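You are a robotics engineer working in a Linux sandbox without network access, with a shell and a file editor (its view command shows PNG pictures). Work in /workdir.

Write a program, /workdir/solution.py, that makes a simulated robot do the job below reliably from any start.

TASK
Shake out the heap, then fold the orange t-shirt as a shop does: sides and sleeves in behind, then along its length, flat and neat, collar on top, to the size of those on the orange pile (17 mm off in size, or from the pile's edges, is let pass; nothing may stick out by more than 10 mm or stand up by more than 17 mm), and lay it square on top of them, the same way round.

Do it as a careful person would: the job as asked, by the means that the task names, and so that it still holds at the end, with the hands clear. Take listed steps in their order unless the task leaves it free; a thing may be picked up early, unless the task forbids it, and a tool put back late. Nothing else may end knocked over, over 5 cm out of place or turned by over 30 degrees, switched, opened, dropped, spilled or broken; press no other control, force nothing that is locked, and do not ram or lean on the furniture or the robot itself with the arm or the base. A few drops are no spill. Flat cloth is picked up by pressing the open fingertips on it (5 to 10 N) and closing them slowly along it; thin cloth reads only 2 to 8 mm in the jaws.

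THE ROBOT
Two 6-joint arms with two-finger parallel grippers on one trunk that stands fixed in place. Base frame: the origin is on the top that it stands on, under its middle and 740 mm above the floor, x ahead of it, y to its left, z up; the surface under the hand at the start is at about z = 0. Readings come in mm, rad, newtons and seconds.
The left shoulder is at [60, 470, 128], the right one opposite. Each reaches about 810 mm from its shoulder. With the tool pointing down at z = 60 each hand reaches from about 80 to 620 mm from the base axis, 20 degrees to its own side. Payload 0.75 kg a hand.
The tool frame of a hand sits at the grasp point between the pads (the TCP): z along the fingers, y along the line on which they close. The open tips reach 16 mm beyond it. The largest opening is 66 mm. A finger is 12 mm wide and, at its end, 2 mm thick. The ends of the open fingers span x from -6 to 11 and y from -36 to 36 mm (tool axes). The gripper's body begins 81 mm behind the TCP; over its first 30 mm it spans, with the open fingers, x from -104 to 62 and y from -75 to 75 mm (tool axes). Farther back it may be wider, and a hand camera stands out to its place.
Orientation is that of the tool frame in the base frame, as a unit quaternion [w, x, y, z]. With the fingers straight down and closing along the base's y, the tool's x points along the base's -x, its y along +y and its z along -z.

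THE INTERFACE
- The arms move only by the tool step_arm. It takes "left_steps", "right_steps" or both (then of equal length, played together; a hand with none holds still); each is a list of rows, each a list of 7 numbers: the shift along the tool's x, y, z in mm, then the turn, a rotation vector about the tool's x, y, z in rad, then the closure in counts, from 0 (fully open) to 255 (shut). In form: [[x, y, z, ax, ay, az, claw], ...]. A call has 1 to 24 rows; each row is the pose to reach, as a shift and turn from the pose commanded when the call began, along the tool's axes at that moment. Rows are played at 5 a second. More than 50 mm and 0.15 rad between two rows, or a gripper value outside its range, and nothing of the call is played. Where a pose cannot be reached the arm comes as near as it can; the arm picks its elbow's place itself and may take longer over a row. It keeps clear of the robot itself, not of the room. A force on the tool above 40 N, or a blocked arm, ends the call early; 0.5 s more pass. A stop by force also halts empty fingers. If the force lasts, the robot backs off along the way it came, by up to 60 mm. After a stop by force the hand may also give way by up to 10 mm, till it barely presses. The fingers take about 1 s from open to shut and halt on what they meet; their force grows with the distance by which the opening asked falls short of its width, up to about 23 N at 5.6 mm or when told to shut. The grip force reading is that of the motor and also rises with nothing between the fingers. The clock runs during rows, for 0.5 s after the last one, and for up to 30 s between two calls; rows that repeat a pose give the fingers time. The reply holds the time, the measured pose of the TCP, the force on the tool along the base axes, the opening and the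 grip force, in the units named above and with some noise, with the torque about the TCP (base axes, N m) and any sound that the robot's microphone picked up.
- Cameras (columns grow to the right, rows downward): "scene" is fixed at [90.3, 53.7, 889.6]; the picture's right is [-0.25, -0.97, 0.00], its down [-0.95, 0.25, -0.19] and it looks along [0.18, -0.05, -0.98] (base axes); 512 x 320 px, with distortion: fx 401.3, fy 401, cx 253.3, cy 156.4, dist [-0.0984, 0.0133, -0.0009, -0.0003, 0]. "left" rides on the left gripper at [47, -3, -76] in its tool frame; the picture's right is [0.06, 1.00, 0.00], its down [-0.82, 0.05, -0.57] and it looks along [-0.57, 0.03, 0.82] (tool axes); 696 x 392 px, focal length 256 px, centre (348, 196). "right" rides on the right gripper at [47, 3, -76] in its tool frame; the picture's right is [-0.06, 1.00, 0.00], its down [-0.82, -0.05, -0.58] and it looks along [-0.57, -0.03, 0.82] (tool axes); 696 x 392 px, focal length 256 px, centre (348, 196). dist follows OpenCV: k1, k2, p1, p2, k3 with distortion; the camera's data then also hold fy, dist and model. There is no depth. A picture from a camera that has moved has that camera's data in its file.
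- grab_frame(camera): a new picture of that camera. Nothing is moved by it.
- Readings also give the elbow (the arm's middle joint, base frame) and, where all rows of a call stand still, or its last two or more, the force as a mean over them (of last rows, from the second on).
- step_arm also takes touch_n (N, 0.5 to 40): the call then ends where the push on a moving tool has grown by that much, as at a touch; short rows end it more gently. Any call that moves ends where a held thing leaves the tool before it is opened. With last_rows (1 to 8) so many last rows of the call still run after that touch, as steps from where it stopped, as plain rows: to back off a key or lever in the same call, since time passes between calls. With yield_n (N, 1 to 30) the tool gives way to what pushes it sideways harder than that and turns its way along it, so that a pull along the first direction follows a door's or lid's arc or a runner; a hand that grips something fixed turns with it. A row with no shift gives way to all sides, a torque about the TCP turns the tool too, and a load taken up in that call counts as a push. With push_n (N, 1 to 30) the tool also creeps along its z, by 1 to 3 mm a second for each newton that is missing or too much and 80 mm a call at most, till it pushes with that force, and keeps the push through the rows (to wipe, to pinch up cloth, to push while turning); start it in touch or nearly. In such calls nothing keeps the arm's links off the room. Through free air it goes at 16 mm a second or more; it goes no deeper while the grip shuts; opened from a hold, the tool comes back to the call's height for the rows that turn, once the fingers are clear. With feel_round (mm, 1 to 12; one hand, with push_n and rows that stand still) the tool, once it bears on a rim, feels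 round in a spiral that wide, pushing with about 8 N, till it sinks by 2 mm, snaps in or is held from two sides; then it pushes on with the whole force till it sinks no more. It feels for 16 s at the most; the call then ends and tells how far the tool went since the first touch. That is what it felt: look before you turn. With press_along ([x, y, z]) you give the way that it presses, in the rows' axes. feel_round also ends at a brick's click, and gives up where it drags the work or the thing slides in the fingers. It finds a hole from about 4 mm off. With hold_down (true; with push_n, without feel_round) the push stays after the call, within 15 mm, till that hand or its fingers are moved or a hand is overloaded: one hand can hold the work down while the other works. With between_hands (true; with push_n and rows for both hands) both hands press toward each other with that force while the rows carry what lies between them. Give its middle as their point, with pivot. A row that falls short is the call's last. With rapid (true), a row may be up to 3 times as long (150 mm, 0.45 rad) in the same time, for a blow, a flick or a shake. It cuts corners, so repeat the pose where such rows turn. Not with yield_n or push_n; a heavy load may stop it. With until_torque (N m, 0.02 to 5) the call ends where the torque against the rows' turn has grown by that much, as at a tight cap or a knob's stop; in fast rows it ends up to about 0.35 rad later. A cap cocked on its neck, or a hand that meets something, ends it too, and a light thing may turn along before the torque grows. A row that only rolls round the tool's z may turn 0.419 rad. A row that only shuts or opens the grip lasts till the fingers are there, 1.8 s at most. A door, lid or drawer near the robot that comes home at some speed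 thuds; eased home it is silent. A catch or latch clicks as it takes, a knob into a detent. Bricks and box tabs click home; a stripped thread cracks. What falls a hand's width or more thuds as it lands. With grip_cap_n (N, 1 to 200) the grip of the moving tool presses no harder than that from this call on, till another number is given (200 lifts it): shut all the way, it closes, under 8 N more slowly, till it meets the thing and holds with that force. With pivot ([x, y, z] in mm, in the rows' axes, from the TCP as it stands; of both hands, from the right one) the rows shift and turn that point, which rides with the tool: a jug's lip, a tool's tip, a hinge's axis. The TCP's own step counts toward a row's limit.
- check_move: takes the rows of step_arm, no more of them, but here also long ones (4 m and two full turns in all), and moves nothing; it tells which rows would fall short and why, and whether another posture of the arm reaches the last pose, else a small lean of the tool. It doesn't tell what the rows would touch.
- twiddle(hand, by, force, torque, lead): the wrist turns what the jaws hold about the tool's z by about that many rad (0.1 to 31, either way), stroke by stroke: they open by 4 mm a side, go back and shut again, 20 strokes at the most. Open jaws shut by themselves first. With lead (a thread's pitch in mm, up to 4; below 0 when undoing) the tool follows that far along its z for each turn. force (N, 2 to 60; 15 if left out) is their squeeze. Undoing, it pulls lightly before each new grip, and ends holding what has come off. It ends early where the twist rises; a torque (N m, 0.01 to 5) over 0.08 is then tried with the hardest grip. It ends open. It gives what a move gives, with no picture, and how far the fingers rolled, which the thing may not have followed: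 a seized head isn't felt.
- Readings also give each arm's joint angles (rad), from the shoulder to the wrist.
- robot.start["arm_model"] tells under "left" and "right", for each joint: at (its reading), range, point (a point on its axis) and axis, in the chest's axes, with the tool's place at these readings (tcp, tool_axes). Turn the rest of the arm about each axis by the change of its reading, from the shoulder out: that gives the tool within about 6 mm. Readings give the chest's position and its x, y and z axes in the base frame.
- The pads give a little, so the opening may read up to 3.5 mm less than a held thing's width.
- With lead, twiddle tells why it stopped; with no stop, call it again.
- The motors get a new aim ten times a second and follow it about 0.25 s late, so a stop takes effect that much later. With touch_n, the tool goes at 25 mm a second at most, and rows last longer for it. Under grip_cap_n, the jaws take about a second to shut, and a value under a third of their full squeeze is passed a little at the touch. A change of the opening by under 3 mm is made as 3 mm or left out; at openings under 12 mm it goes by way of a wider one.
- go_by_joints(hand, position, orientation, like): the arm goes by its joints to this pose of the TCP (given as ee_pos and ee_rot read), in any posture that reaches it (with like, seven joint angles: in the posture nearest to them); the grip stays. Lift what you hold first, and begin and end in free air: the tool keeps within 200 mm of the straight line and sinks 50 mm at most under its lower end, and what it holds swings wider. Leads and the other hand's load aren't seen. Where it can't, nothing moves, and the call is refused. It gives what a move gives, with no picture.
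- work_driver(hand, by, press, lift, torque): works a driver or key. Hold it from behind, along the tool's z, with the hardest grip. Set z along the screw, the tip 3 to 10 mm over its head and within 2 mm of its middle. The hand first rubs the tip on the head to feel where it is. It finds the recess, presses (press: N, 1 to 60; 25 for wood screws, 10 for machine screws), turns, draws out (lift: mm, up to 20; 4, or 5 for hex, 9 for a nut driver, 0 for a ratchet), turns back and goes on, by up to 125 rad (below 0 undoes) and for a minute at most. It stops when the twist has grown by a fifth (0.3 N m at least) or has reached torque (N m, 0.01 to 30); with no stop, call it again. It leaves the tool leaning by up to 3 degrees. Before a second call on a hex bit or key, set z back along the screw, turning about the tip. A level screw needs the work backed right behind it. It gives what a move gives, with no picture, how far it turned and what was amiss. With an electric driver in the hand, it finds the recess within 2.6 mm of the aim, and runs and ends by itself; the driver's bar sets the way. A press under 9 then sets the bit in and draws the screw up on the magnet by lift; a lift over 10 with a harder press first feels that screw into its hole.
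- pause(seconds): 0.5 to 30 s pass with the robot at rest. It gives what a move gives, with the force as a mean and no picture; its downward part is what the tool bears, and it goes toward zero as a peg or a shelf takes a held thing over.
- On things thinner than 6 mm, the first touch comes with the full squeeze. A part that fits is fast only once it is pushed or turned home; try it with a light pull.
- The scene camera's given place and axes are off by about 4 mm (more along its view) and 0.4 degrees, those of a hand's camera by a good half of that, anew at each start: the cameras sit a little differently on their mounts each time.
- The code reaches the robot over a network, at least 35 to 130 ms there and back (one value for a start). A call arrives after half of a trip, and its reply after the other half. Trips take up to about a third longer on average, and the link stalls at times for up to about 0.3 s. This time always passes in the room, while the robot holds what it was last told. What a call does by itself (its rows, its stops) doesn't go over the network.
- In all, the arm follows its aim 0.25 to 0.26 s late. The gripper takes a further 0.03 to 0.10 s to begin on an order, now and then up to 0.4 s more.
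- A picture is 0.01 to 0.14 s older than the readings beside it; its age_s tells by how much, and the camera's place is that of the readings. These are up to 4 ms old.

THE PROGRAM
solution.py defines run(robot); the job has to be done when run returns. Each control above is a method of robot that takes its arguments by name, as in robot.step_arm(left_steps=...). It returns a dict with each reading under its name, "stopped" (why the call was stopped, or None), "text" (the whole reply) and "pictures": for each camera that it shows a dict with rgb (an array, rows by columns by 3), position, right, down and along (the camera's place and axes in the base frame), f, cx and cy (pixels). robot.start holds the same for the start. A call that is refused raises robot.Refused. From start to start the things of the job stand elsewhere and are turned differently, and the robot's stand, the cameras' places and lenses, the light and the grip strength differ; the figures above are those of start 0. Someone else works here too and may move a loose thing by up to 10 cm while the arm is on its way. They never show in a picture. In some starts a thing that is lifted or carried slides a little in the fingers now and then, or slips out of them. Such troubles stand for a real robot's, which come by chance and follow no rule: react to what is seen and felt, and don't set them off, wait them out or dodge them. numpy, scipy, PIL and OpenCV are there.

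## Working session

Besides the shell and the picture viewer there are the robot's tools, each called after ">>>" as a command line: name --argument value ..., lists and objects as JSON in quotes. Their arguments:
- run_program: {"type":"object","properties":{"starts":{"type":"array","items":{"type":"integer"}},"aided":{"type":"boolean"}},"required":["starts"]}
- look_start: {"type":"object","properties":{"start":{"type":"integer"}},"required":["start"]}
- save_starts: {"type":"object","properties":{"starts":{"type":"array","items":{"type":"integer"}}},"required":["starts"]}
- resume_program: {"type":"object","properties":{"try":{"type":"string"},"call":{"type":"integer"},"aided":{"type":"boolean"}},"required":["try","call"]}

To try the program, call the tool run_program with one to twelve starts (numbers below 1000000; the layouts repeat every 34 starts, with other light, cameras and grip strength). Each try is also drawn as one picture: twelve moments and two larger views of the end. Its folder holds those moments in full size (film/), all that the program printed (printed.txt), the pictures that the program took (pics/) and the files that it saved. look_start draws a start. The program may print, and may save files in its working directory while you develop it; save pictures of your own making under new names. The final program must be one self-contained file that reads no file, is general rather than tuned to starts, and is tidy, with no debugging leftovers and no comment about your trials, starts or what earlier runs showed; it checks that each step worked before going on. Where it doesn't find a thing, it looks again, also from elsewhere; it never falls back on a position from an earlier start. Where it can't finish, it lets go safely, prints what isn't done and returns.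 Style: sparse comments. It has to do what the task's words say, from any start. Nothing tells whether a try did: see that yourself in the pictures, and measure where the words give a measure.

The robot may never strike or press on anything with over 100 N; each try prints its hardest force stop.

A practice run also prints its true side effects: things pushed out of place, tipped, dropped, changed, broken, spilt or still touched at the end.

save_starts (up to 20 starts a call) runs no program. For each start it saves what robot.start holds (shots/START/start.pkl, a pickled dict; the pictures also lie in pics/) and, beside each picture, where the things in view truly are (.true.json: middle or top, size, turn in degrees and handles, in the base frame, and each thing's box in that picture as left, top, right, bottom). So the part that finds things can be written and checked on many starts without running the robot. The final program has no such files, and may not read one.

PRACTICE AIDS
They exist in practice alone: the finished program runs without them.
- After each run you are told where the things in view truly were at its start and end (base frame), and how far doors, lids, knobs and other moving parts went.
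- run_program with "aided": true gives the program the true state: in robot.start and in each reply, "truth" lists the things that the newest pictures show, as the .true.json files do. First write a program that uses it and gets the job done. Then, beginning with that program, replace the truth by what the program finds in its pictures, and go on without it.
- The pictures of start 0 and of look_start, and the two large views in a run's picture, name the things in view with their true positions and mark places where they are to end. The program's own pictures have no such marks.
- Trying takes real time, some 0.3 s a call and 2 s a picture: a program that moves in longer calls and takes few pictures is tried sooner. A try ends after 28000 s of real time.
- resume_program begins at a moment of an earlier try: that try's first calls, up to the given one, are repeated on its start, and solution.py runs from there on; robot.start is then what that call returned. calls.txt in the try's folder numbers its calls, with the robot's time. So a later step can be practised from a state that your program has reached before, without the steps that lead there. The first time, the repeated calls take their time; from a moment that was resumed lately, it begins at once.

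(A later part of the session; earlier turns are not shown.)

```bash
cd /workdir && ls && wc -l g/*.py && cat g/a_core.py g/z_debug.py && cat g/z_variants.txt
```

```text
g
pics
runs
shots
solution.py
src
start0
tools
view
  224 g/a_core.py
  159 g/b_see.py
  127 g/c_find.py
  146 g/d_plan.py
  160 g/e_hands.py
  461 g/f_job.py
   68 g/z_debug.py
 1345 total
"""Shakes out a t-shirt, folds it as a shop does and lays it on the pile. Lengths in mm, angles in rad."""
import contextlib
import itertools
import math
import re

import cv2
import numpy as np
from scipy.spatial.transform import Rotation

HANDS = ("left", "right")
SIDE = {"left": 1, "right": -1}
SHOULDER = {"left": np.array([60.0, 470.0, 128.0]), "right": np.array([60.0, -470.0, 128.0])}
MAST_TOP = np.array([-140.0, 0.0, 680.0])
X, Y = np.eye(2)
DOWN = np.diag([-1.0, 1.0, -1.0])
OPEN, SHUT = 0, 255
TIP = 16.0
EYE = np.array([47.0, 0.0, -92.0])
# The gripper and wrist as balls, in tool axes from the fingertips.
BALLS = np.array([(0, 57, -112), (0, -57, -112), (-80, 0, -120), (-80, 0, -152), (40, 0, -100), (0, 0, -120), (0, 0, -170), (0, 0, -216)], float)
RADII = np.array([24, 24, 29, 30, 24, 40, 40, 42], float)

# Landmarks of the flat shirt as (from the hem, from the centre line).
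HEM, ARMPIT, CUFF_LOW, CUFF, SEAM, COLLAR, NAPE = np.array(
    [(0, 154), (250, 150), (238, 180), (305, 232), (385, 150), (430, 58), (414, 0)], float)
# Length and width of a folded shirt, of the pile's outline without the collar's points, and of the board under it.
FOLDED, PILE, BOARD = np.array([(229, 189), (219, 187), (280, 230)], float)
PILE_TOP = 50.0
# The size folded to, and how far from the fold a folded shirt turns when it is towed by that.
LENGTH, WIDTH, AXLE = 233.0, 181.0, 155.0


class Failed(Exception):
    pass


def vec(*a):
    return np.array(a, float)


def xyz(p, z):
    return vec(p[0], p[1], z)


def norm(v):
    return np.linalg.norm(v, axis=-1)


def unit(v):
    return v / max(norm(v), 1e-9)


def wrap(a):
    return (a + math.pi) % (2 * math.pi) - math.pi


def heading(a):
    return np.stack([np.cos(a), np.sin(a)], -1)


def angle_of(v):
    return np.arctan2(v[..., 1], v[..., 0])


def left_of(u):
    return np.stack([-u[..., 1], u[..., 0]], -1)


def turned(v, angle):
    return math.cos(angle) * v + math.sin(angle) * left_of(v)


def counts(width):
    return SHUT * (1 - width / 66)


def spin(axes, *angles):
    angles = np.stack(np.broadcast_arrays(*angles), -1)
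    return Rotation.from_euler(axes, angles.reshape(-1, len(axes))).as_matrix().reshape(*angles.shape[:-1], 3, 3)


def tool(yaw, pitch=0.0):
    """Tool axes facing `yaw`, jaws closing across it, the fingers swung forward by `pitch`."""
    return spin("ZY", yaw, -pitch) @ DOWN


def edge_tool(yaw, facing, lean, pitch=0.0):
    """Jaws closing along `yaw`, the fingers leaning that way; facing +1 faces to the right of it."""
    return spin("ZY", yaw, -lean) @ tool(-facing * math.pi / 2, pitch)


def swung(R, toward, angle):
    """The tool axes R with the fingers swung toward a level direction."""
    return Rotation.from_rotvec(angle * vec(toward[1], -toward[0], 0)).as_matrix() @ R


def turn_between(a, b):
    return Rotation.from_matrix(a.T @ b).as_rotvec()


class Frame:
    """Table axes: v points along `yaw`, u to the left of it."""

    def __init__(self, origin, yaw):
        self.origin, self.yaw = np.asarray(origin, float), yaw
        self.v = heading(yaw)
        self.u = left_of(self.v)

    def at(self, s, t):
        return self.origin + np.multiply.outer(s, self.u) + np.multiply.outer(t, self.v)

    def of(self, p):
        return (p - self.origin) @ self.u, (p - self.origin) @ self.v

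    def moved(self, s, t=0.0, turn=0.0):
        return Frame(self.origin + np.asarray(s)[..., None] * self.u + np.asarray(t)[..., None] * self.v, self.yaw + turn)

    def ways(self, ways):
        """Fingertips and tool axes given in this frame's axes, in the base's."""
        tips, R, cost = ways
        Q = spin("ZY", self.yaw, 0)[..., None, :, :]
        return (Q @ tips[..., None])[..., 0] + (self.origin @ np.eye(2, 3))[..., None, :], Q @ R, cost

    def towed(self, turn, pull=0.0):
        """The frame of a folded shirt whose fold is swung round and then drawn along."""
        return self.moved(AXLE, 0, turn).moved(-AXLE - pull)


class Pose:
    """Where the fingertips are, the tool's axes and the closure."""

    def __init__(self, tip, R, grip=SHUT):
        self.tip, self.R, self.grip = np.array(tip, float), np.array(R, float), grip

    def but(self, by=(0, 0, 0), grip=None):
        return Pose(self.tip + by, self.R, self.grip if grip is None else grip)

    def toward(self, other, t):
        R = self.R @ Rotation.from_rotvec(t * turn_between(self.R, other.R)).as_matrix()
        return Pose(self.tip + t * (other.tip - self.tip), R, self.grip + t * (other.grip - self.grip))

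    @property
    def tcp(self):
        return self.tip - TIP * self.R[:, 2]


class Arms:
    """Base-frame motion on top of step_arm. When mirrored, left and right swap in all that is read and sent."""

    def __init__(self, robot):
        self.robot, self.now = robot, robot.start
        self.flip, self.name = vec(1, 1, 1), {h: h for h in HANDS}
        self.cmd = {h: self.measured(h, OPEN if self.opening(h) > 30 else SHUT) for h in HANDS}

    def mirror(self):
        m = vec(1, -1, 1)
        other = dict(zip(HANDS, HANDS[::-1]))
        self.flip, self.name = self.flip * m, {h: self.name[other[h]] for h in HANDS}
        self.cmd = {other[h]: Pose(P.tip * m, P.R * np.outer(m, m), P.grip) for h, P in self.cmd.items()}

    def read(self, h, what):
        return np.array(self.now[f"{self.name[h]}_{what}"], float)

    def measured(self, h, grip=SHUT):
        R = Rotation.from_quat(np.roll(self.read(h, "ee_rot"), -1)).as_matrix() * np.outer(self.flip, self.flip)
        return Pose(self.read(h, "ee_pos") * self.flip + TIP * R[:, 2], R, grip)

    def tip(self, h):
        return self.measured(h).tip

    def force(self, h):
        return self.read(h, "force") * self.flip

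    def opening(self, h):
        return float(self.read(h, "opening"))

    def picture(self, camera):
        camera = self.name.get(camera, camera)
        cam = dict(self.robot.grab_frame(camera=camera)["pictures"][camera])
        return {**cam, **{k: np.array(cam[k], float) * self.flip for k in ("position", "right", "down", "along")}}

    def rows(self, legs, step, turn):
        """Cuts legs ({hand: Pose}, with an optional least row count "n") into rows."""
        hands = [h for h in HANDS if any(h in leg for leg in legs)]
        at, rows = {h: self.cmd[h] for h in hands}, []
        for leg in legs:
            to = {h: leg.get(h, at[h]) for h in hands}
            n = max([leg.get("n", 1)] + [math.ceil(max(
                norm(to[h].tcp - at[h].tcp) / step, norm(turn_between(at[h].R, to[h].R)) / turn) - 1e-6) for h in hands])
            rows += [{h: at[h].toward(to[h], (k + 1) / n) for h in hands} for k in range(n)]
            at = to
        return rows

    def go(self, *legs, **options):
        """Plays the legs; False if the arms were stopped or fell short."""
        step, turn = (135, 0.4) if options.get("rapid") else (44, 0.135)
        rows = [{h: within_reach(h, P) for h, P in row.items()} for row in self.rows(legs, step, turn)]
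        rows = self.rows(rows, step + 4, turn + 0.01)
        return all(self.play(rows[k:k + 24], **options) for k in range(0, len(rows), 24))

    def play(self, rows, **options):
        steps = {}
        for h in rows[0]:
            c = self.cmd[h]
            steps[self.name[h] + "_steps"] = [
                [*map(float, c.R.T @ (r[h].tcp - c.tcp) * self.flip),
                 *map(float, turn_between(c.R, r[h].R) * self.flip * self.flip[1]), int(round(r[h].grip))] for r in rows]
        way = options.get("press_along", vec(0, 0, 1))
        if "press_along" in options:
            options["press_along"] = [float(v) for v in way * self.flip]
        self.now = self.robot.step_arm(**steps, **options)
        stopped, text = self.now["stopped"], self.now["text"]
        short = [int(k) for k in re.findall(r"out of reach[^\n]*?row (\d+)", text)]
        for h in rows[0]:
            last = rows[min(short) - 1 if short else -1][h]
            if stopped or self.name[h] + " hand out of reach" in text:
                last = self.measured(h, last.grip)
            elif "push_n" in options:
                down = last.R @ way
                last = last.but(by=down * (self.tip(h)[2] - 9 - last.tip[2]) / down[2])
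            self.cmd[h] = last
        trace(self, rows, options)  # DEBUG
        return not (stopped or short)


import json
import time

T0 = time.time()
VAR = {"width": 56, "inset": 17, "lay": 0.3, "open": 28, "free": 44, "cuff": 10, "sleeve": (26, 0), "roll": 26, "arc": 1.0, "low": 25, "high": 90, "askew": 120, "rounds": 2}
VARIANTS = []
JOB = []


def log(*a):
    with open("log.txt", "a") as f:
        print(*a, file=f)


def tag(name):
    log("==", name, JOB[1])


def snap(job, name, *cams):
    job.picture("scene")
    tag(name)
    for cam in cams:
        job.picture(cam)


def begin(robot, job):
    JOB[:] = job, 0
    picture = job.picture

    def counted(camera):
        JOB[1] += camera == "scene"
        return picture(camera)
    job.picture = counted
    if VARIANTS:
        seed = int(np.asarray(robot.start["pictures"]["scene"]["position"]).dot([7, 13, 29]))
        VAR.update(VARIANTS[IDS.get(seed, seed) % len(VARIANTS)])
    log("VAR", VAR)


def trace(arms, rows, options):
    n = arms.now
    s = f"[t={n['time']:.1f} r={time.time()-T0:.0f}] {len(rows)}r {[k for k in options] or ''}"
    for h in rows[0]:
        w = rows[-1][h].tip
        s += f" | {h[0]} {np.round(w).astype(int).tolist()} e{np.round(arms.tip(h)-w).astype(int).tolist()} op {arms.opening(h)} F{np.round(arms.force(h)).astype(int).tolist()}"
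    log(s.replace(", ", ","))
    at = [{h: r.get(h, arms.cmd[h]) for h in HANDS} for r in rows]
    P = {h: (np.array([r[h].tip for r in at]), np.array([r[h].R for r in at])) for h in HANDS}
    m = {h: arms.room.margin(h, *P[h]) for h in rows[0]}
    m["gap"] = gap(*P.values())
    for k, v in m.items():
        if v.min() < 2:
            log("    TIGHT", k, round(v.min()), "row", v.argmin(), [at[v.argmin()][h].tip.round().tolist() for h in HANDS if k in (h, "gap")])
    for line in n["text"].split("\n"):
        if line and not line.startswith(("left_", "right_", "time", "chest", "left joints", "right joints")):
            log("    !", line)
    for t in n.get("truth") or []:
        if t["name"] == "orange t-shirt":
            log("    truth", str((np.array(t["own_corners"] + [t["neck"]]) * arms.flip).astype(int).tolist()).replace(" ", ""), "open", t["lies_open"], "top", t["top_z"])
    rec = {k: v for k, v in n.items() if k not in ("pictures", "text")}
    rec["cmd"] = {h: [arms.cmd[h].tip.tolist(), arms.cmd[h].R.tolist(), arms.cmd[h].grip] for h in HANDS}
    with open("data.jsonl", "a") as f:
        f.write(json.dumps(rec, default=lambda o: np.asarray(o).tolist()) + "\n")


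IDS = {}
VARIANTS = [{'askew': 40}, {'high': 110, 'lay': 0.7}, {'arc': 1.5, 'roll': 20, 'sleeve': (26, 12)}, {'low': 90, 'inset': 15}, {'high': 80, 'roll': 32, 'inset': 21, 'width': 60}, {'lay': 0.7, 'arc': 1.5, 'sleeve': (26, 12)}, {}, {'high': 110, 'askew': 40, 'arc': 1.5}, {'lay': 0.7, 'roll': 20}, {'low': 90, 'sleeve': (26, 12)}, {'high': 80, 'askew': 40, 'inset': 21, 'width': 60}, {'high': 110, 'lay': 0.7, 'roll': 32}]
IDS = {27548: 0, 28014: 1, 22633: 2, 27704: 3, 26763: 4, 31802: 5, 34745: 6, 34576: 7, 24070: 8, 31740: 9, 30014: 10, 26341: 11}
```

```bash
cd /workdir && cat g/e_hands.py g/d_plan.py
```

```text
def seen(found, what):
    if found is None:
        raise Failed(f"{what} is not to be seen")
    return found


class Hands(Arms):
    """Takes hold of cloth, carries it and lets it go."""

    def __init__(self, robot):
        super().__init__(robot)
        self.room, self.holding, self.laid = Room(), set(), False
        self.aim = self.room.aim
        # Where each hand's readings put a point, less where the scene camera puts it.
        self.offset = {h: vec(0, 0) for h in HANDS}

    def move(self, *legs, **options):
        """Plays the legs; where an arm falls short, it goes on with those that follow."""
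        legs = [self.room.apart(leg) for leg in legs]

        def distance(leg):
            return max(norm(self.tip(h) - leg[h].tip) for h in HANDS if h in leg)

        for attempt in range(3):
            arrived = self.go(*legs, **options)
            if any(self.opening(h) < 1.2 for h in self.holding):
                raise Failed("the shirt slipped out of a hand")
            if arrived or distance(legs[-1]) < 15:
                return
            if attempt and self.now["stopped"]:
                break
            legs = legs[np.argmin([distance(leg) for leg in legs]) + 1:] or legs[-1:]
        if distance(legs[-1]) > 30:
            raise Failed("an arm did not get where it should")

    def travel(self, poses, *then):
        """Goes through free air, each hand swinging round its shoulder and rolling the way that its wrist can."""
        n = 2 + int(max(norm(P.tip - self.cmd[h].tip) for h, P in poses.items()) / 90)
        legs = [{} for _ in range(n - 1)]
        for h, P in poses.items():
            ends = []
            for Q in (self.cmd[h], P):
                out = (Q.tip - SHOULDER[h])[:2]
                yaw = angle_of(out) + wrap(angle_of(Q.R[:, 1]) - math.pi / 2 - angle_of(out))
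                ends.append((vec(angle_of(out), norm(out), yaw), Pose(Q.tip, spin("ZY", -yaw, 0) @ Q.R, Q.grip)))
            (a, A), (b, B) = ends
            for k, leg in enumerate(legs, 1):
                (bearing, radius, yaw), M = a + (b - a) * k / n, A.toward(B, k / n)
                z = max(M.tip[2], min(190, 100 + 50 * min(k, n - k))) if n > 4 else M.tip[2]
                leg[h] = self.room.clear(h, Pose(xyz(SHOULDER[h][:2] + radius * heading(bearing), z), spin("ZY", yaw, 0) @ M.R, P.grip))
        self.move(*legs, poses, *then)

    def park(self, hands=HANDS):
        poses = {h: Pose((300, 530 * SIDE[h], 250), tool(-0.9 * SIDE[h]), OPEN) for h in hands}
        poses = {h: P for h, P in poses.items() if norm(self.cmd[h].tip - P.tip) > 5}
        if poses:
            self.travel(poses)

    def settle(self, tips):
        """Brings the fingertips as they are read to these places."""
        self.move({**{h: self.cmd[h].but(by=np.clip(p - self.tip(h), -30, 30)) for h, p in tips.items()}, "n": 2})

    def hover(self, poses, height=24):
        legs = [{h: P.but(by=(0, 0, z)) for h, P in poses.items()} for z in (height + 20, height)]
        if any(norm(self.cmd[h].tip - P.tip) > 90 for h, P in poses.items()):
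            self.travel({h: self.aim(h, P.tip + (0, 0, 110), P.R, P.grip) for h, P in poses.items()}, *legs)
        else:
            self.move(*legs)
        # A press leaves the arm's aim at an unknown height, so take it anew from the readings.
        for h in poses:
            self.cmd[h] = self.cmd[h].but(by=(0, 0, self.tip(h)[2] - 3 - self.cmd[h].tip[2]))

    def locate(self, h, view, site, first):
        """Where the hand's own camera puts the site's edge point."""
        close = Map([Picture(self.picture(h))], min(view.z, 6))
        if first:
            self.offset[h] = shift_between(view, close, site.edge, self.offset[h])
        edge, n = site.edge + self.offset[h], site.inward
        rim = close.edge(edge + 22 * n, -n, 8, 60)
        log("    align", h, np.round(self.offset[h]), "rim", rim and round((rim[0] - edge) @ n, 1))  # DEBUG
        return rim[0] if rim and abs((rim[0] - edge) @ n) < (6 if first else 30) else edge

    def press_and_shut(self, poses, force, scoops):
        """Presses the open fingertips down at these poses and shuts them slowly along what they rest on."""
        options, above = {"push_n": force}, {}
        for h, P in poses.items():
            up = P.R[:, 2] / P.R[2, 2]
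            if len(poses) == 1:
                up, options["press_along"] = vec(0, 0, 1), -self.cmd[h].R[2]
            above[h] = P.but(by=13 * up + xyz(np.clip(self.cmd[h].tip - self.tip(h), -6, 6), 0))
        legs = [{**above, "n": 2}, {**above, "n": 6}]
        for k in range(1, 10):
            t = min(k / 7, 1)
            legs.append({h: P.but(by=t * xyz(scoops[h], -33 * (1 - P.grip / SHUT) * abs(P.R[2, 1])) + 0.8 * (-1) ** k * P.R[:, 0],
                                  grip=P.grip + t * (SHUT - P.grip)) for h, P in above.items()})
        if not self.go(*legs, **options):
            self.go({**{h: self.cmd[h].but(grip=SHUT, by=(0, 0, -6)) for h in poses}, "n": 2})

    def grab(self, view, sites, lift=30):
        """Grips at the sites and lifts. Gives, by hand, the edge point beside the tips and how far inside it they shut."""
        todo, grips = dict(sites), {}
        for attempt in range(3):
            poses = {h: P.but(grip=counts(todo[h].width)) for h, P in self.room.best({h: s.ways() for h, s in todo.items()}).items()}
            self.hover({h: P.but(by=xyz(self.offset[h], 0)) for h, P in poses.items()})
            edges = {h: self.locate(h, view, s, attempt == 0) if view else s.edge + self.offset[h] for h, s in todo.items()}
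            self.press_and_shut({h: P.but(by=xyz(edges[h] - todo[h].edge, 0)) for h, P in poses.items()}, 5 + attempt,
                                {h: s.scoop * s.inward for h, s in todo.items()})
            for h, s in todo.items():
                depth = (self.tip(h)[:2] - edges[h]) @ s.inward
                grips[h] = self.tip(h)[:2] - depth * s.inward, depth
            self.go({h: within_reach(h, Pose(xyz(self.cmd[h].tip, s.z + lift), self.cmd[h].R)) for h, s in todo.items()})
            for h in todo:  # DEBUG
                self.picture(h)  # DEBUG
                log("GRIP", h, "op", self.opening(h), "in", round(grips[h][1]), "side", round((grips[h][0] - edges[h]) @ left_of(todo[h].inward)))  # DEBUG
            self.holding |= {h for h in todo if self.opening(h) >= 1.2}
            todo = {h: s for h, s in todo.items() if h not in self.holding}
            if not todo:
                return grips
            for s in todo.values():
                s.width, s.depth, s.lean = min(s.width + 6, 64), s.depth + 4, (0.3, 0.0, 0.0)[attempt]
        raise Failed("the fingers did not get the cloth")

    def release(self, outward, width=32, back=32):
        """Opens the jaws, the lower finger staying where it is, and draws them out level."""
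        self.holding -= set(outward)
        opened = {h: self.cmd[h].but(grip=counts(width), by=xyz(3 * d, 0) + 0.4 * width * self.cmd[h].R[2, 1] * self.cmd[h].R[:, 1])
                  for h, d in outward.items()}
        clear = {}
        for h, P in opened.items():
            tip = P.tip + xyz(back * outward[h], 10)
            if self.room.off_board(tip[:2]) < 22:
                tip[2] = max(tip[2], np.interp(self.room.off_board(tip[:2]), (0, 22), (72, 35)))
            clear[h] = self.aim(h, tip, P.R, P.grip)
        self.go({**opened, "n": 2}, self.room.apart({**clear, "n": 3}))
        self.rise(outward)

    def rise(self, hands):
        up = {}
        for h in hands:
            P = self.cmd[h]
            out = (P.tip - SHOULDER[h])[:2]
            up[h] = self.aim(h, P.tip + xyz(unit(out) * np.clip(170 - norm(out), 0, 50), 90), P.R, P.grip)
        self.go(self.room.apart(up))

    def shake(self, *shifts):
        top = {h: self.cmd[h] for h in HANDS}
        self.move(*[{h: P.but(by=by) for h, P in top.items()} for by in (*shifts, (0, 0, 0), (0, 0, 0))], rapid=True)

    def stretch(self, limit):
        """Draws the hands apart until the cloth between them pulls; gives their distance as commanded."""
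        for step in range(6):
            span = (self.tip("left") - self.tip("right")) * (1, 1, 0)
            pull = (self.force("right") - self.force("left")) @ unit(span) / 2
            log("    stretch", round(norm(span)), round(pull, 1))  # DEBUG
            if (pull > 4.5 and step) or norm(span) > limit:
                break
            self.move({h: self.cmd[h].but(by=SIDE[h] * (10 if norm(span) < limit - 50 else 5) * unit(span)) for h in HANDS})
        return norm((self.cmd["left"].tip - self.cmd["right"].tip)[:2])


def wrist_and_elbow(h, tip, R):
    """Where wrist and elbow are for a pose, and its margin to the arm's limits, roughly in mm."""
    w = tip - 216 * R[..., 2] - SHOULDER[h]
    d, r = norm(w), norm(w[..., :2])
    c = d.clip(50, 605)
    up = np.arctan2(w[..., 2], r) + np.arccos((306**2 + c * c - 300**2) / (2 * 306 * c))
    out, z = w * (1, 1, 0) / (r[..., None] + 1e-9), vec(0, 0, 1)
    elbow = 306 * (np.cos(up)[..., None] * out + np.sin(up)[..., None] * z)
    fore = (w * (c / d)[..., None] - elbow) / 300
    side = np.cross(z, out)
    along, across, over = ((a[..., None] * R).sum(-2) for a in (fore, side, np.cross(fore, side)))
    q2, q4 = math.pi / 2 - up - 0.196, np.arctan2(across[..., 2], -over[..., 2])
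    q5, q6 = np.arccos(along[..., 2].clip(-1, 1)), np.arctan2(-along[..., 1], -along[..., 0])
    slack = np.min([602 - d, d - 196, r - 45, 300 * (1.21 - q2), 200 * (2.16 - q5), 200 * (q5 - 0.25),
                    200 * (2.6 - abs(q4)), 200 * (2.9 - abs(q6))], 0)
    return w + SHOULDER[h], elbow + SHOULDER[h], slack


def body(tip, R):
    return tip[..., None, :] + BALLS @ np.swapaxes(R, -1, -2)


def gap(a, b):
    """The room between two grippers, each given as (tips, axes)."""
    return (norm(body(*a)[..., None, :] - body(*b)[..., None, :, :]) - RADII[:, None] - RADII).min((-1, -2))


def short_of(margin, wanted=20):
    return (wanted - margin).clip(0) + 3 * (-margin).clip(0)


def leanings(tip, R, step=0.4, most=1.2, dislike=25):
    """Ways to be at a place, as (tips, axes, costs): R itself and R leant to any side."""
    w = patch(vec(0, 0), most, step).reshape(-1, 2)
    w = np.pad(w[norm(w) < most + 0.05], ((0, 0), (0, 1)))
    return np.broadcast_to(tip, w.shape), Rotation.from_rotvec(w).as_matrix() @ R, dislike * norm(w)


def within_reach(h, P):
    if wrist_and_elbow(h, P.tip, P.R)[2] > 3:
        return P
    tips, R, cost = leanings(P.tip, P.R, 0.05)
    return Pose(P.tip, R[np.argmin(cost + 5 * short_of(wrist_and_elbow(h, tips, R)[2], 4))], P.grip)


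class Site:
    """A place to grip, by a point of the cloth's edge and the way inward from it.

    With `facing` (+1 or -1) the outer finger goes under the edge; without, both fingers pinch `depth` inside it."""

    def __init__(self, edge, inward, facing=0, pitch=0.0, depth=15, width=44, lean=0.15, z=0.0, skew=0.24, scoop=0.0):
        self.edge, self.inward, self.facing, self.z = np.array(edge, float), inward, facing, z
        self.pitch, self.depth, self.width, self.lean, self.skew, self.scoop = pitch, depth, width, lean, skew, scoop

    def ways(self, skews=5, pitches=17):
        skew, pitch = (a.ravel() for a in np.meshgrid(np.linspace(-self.skew, self.skew, skews), np.linspace(-0.8, 0.8, pitches)))
        yaw, cost = angle_of(self.inward) + skew, 7 * abs(skew) / self.skew + 12 * abs(pitch - self.pitch)
        if not self.facing:
            return np.tile(xyz(self.edge + self.depth * self.inward, self.z), (len(yaw), 1)), tool(yaw, pitch), cost
        R = edge_tool(yaw, self.facing, self.lean, pitch)
        return xyz(self.edge - 9 * self.inward, self.z) + self.facing * self.width / 2 * R[..., 1], R, cost


class Room:
    """What the hands and the shirt have to keep clear of."""

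    def __init__(self):
        self.limit, self.wall, self.pile, self.top = 480.0, True, None, PILE_TOP

    def free(self, P, foot=100):
        """How far table points lie from the table's ends and from the robot's feet."""
        back = np.maximum(P[..., 0] + 40, 25 - self.off_board(P))
        return np.min([self.limit - P[..., 0], back, norm(P) - 48, *(norm(P - s[:2]) - foot for s in SHOULDER.values())], 0)

    def off_board(self, P):
        return -depth_in(P, self.pile.origin, self.pile.yaw, BOARD)

    def surface(self, P):
        """The height at which cloth lies that hangs down from the pile."""
        return PILE_TOP * np.clip(1 + depth_in(P, self.pile.origin, self.pile.yaw, FOLDED + 30) / 80, 0, 1)

    def margin(self, h, tip, R):
        wrist, elbow, slack = wrist_and_elbow(h, tip, R)
        arm = wrist[..., None, :] + (elbow - wrist)[..., None, :] * vec(0.2, 0.33, 0.6)[:, None]
        C = np.concatenate([body(tip, R), arm], -2)
        flat, z = C[..., :2], C[..., 2]
        up = unit(MAST_TOP)
        far = [z + 12, norm(C - (C @ up)[..., None] * up) - 22, np.hypot((norm(flat) - 45).clip(0), (z - 50).clip(0)),
               *(np.hypot((norm(flat - s[:2]) - 68).clip(0), (z - 190).clip(0)) for s in SHOULDER.values())]
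        if self.wall:
            far.append(self.limit - 5 - C[..., 0])
        if self.pile:
            beside = -depth_in(flat, self.pile.origin, self.pile.yaw, FOLDED)
            far.append(np.hypot(beside.clip(0), (z - self.top).clip(0)) + 6)
        foot = np.maximum(np.minimum(norm(tip[..., :2] - SHOULDER[h][:2]) - 112, norm(tip[..., :2]) - 55), tip[..., 2] - 90)
        before_mast = np.maximum(wrist[..., 0] + 20, SIDE[h] * tip[..., 1])
        return np.min([slack, foot, before_mast, (np.min(far, 0) - np.append(RADII, (70, 70, 36))).min(-1)], 0)

    def strain(self, ways, F=None, via=((0, 0, 40),)):
        """How badly each choice among the hands' ways suits, come to by `via`; F holds the frames they are given in."""
        costs = []
        for h, way in ways.items():
            tips, R, cost = F.ways(way) if F else way
            costs.append(cost + short_of(np.min([self.margin(h, tips + by, R) for by in ((0, 0, 0), *via)], 0)))
        if len(ways) == 1:
            return costs[0][..., None]
        a, b = ways.values()
        return costs[0][..., :, None] + costs[1][..., None, :] + short_of(gap((a[0][:, None], a[1][:, None]), b[:2]), 14)

    def best(self, ways, **options):
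        strain = self.strain(ways, **options)
        picks = np.unravel_index(strain.argmin(), strain.shape)
        log("    strain", round(strain.min()))  # DEBUG
        return {h: Pose(w[0][k], w[1][k]) for (h, w), k in zip(ways.items(), picks)}

    def aim(self, h, tip, R, grip=SHUT):
        """The pose with the fingertips at `tip`, leaning from R no more than reach and room demand."""
        tips, R, cost = leanings(tip, R, 0.1)
        return Pose(tip, R[np.argmin(cost + short_of(self.margin(h, tips, R)))], grip)

    def clear(self, h, P):
        """The pose, shifted and leant as little as keeps the arm clear."""
        by = np.array(list(itertools.product(range(-120, 121, 40), range(-120, 121, 40), (0, 60))))
        tips, R, cost = leanings(P.tip, P.R, 0.2, 0.8)
        cost = cost + 0.2 * norm(by)[:, None] + short_of(self.margin(h, tips + by[:, None], np.broadcast_to(R, (len(by), *R.shape))))
        i, j = np.unravel_index(cost.argmin(), cost.shape)
        return Pose(P.tip + by[i], R[j], P.grip)

    def apart(self, leg):
        """The leg, with the two grippers leant away from each other if they would meet."""
        if not all(h in leg for h in HANDS) or gap(*((leg[h].tip, leg[h].R) for h in HANDS)) > 5:
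            return leg
        poses = self.best({h: leanings(leg[h].tip, leg[h].R, 0.15, 0.6) for h in HANDS}, via=())
        return {**leg, **{h: P.but(grip=leg[h].grip) for h, P in poses.items()}}

    def place(self, cost, centre, yaw):
        """The frame round the preferred one that has the least cost."""
        best = vec(0, 0, 0)
        for span, n in (((200, 200, 0.6), (9, 9, 7)), ((36, 36, 0.14), (5, 5, 5))):
            x = best + np.stack(np.meshgrid(*map(np.linspace, np.negative(span), span, n)), -1).reshape(-1, 3)
            total = cost(Frame(centre + x[:, :2], yaw + x[:, 2])) + 0.08 * norm(x[:, :2]) + 30 * abs(x[:, 2])
            best = x[total.argmin()]
        log("    place", np.round(centre + best[:2]), round(yaw + best[2], 2), "cost", round(total.min()))  # DEBUG
        return Frame(centre + best[:2], yaw + best[2])
```

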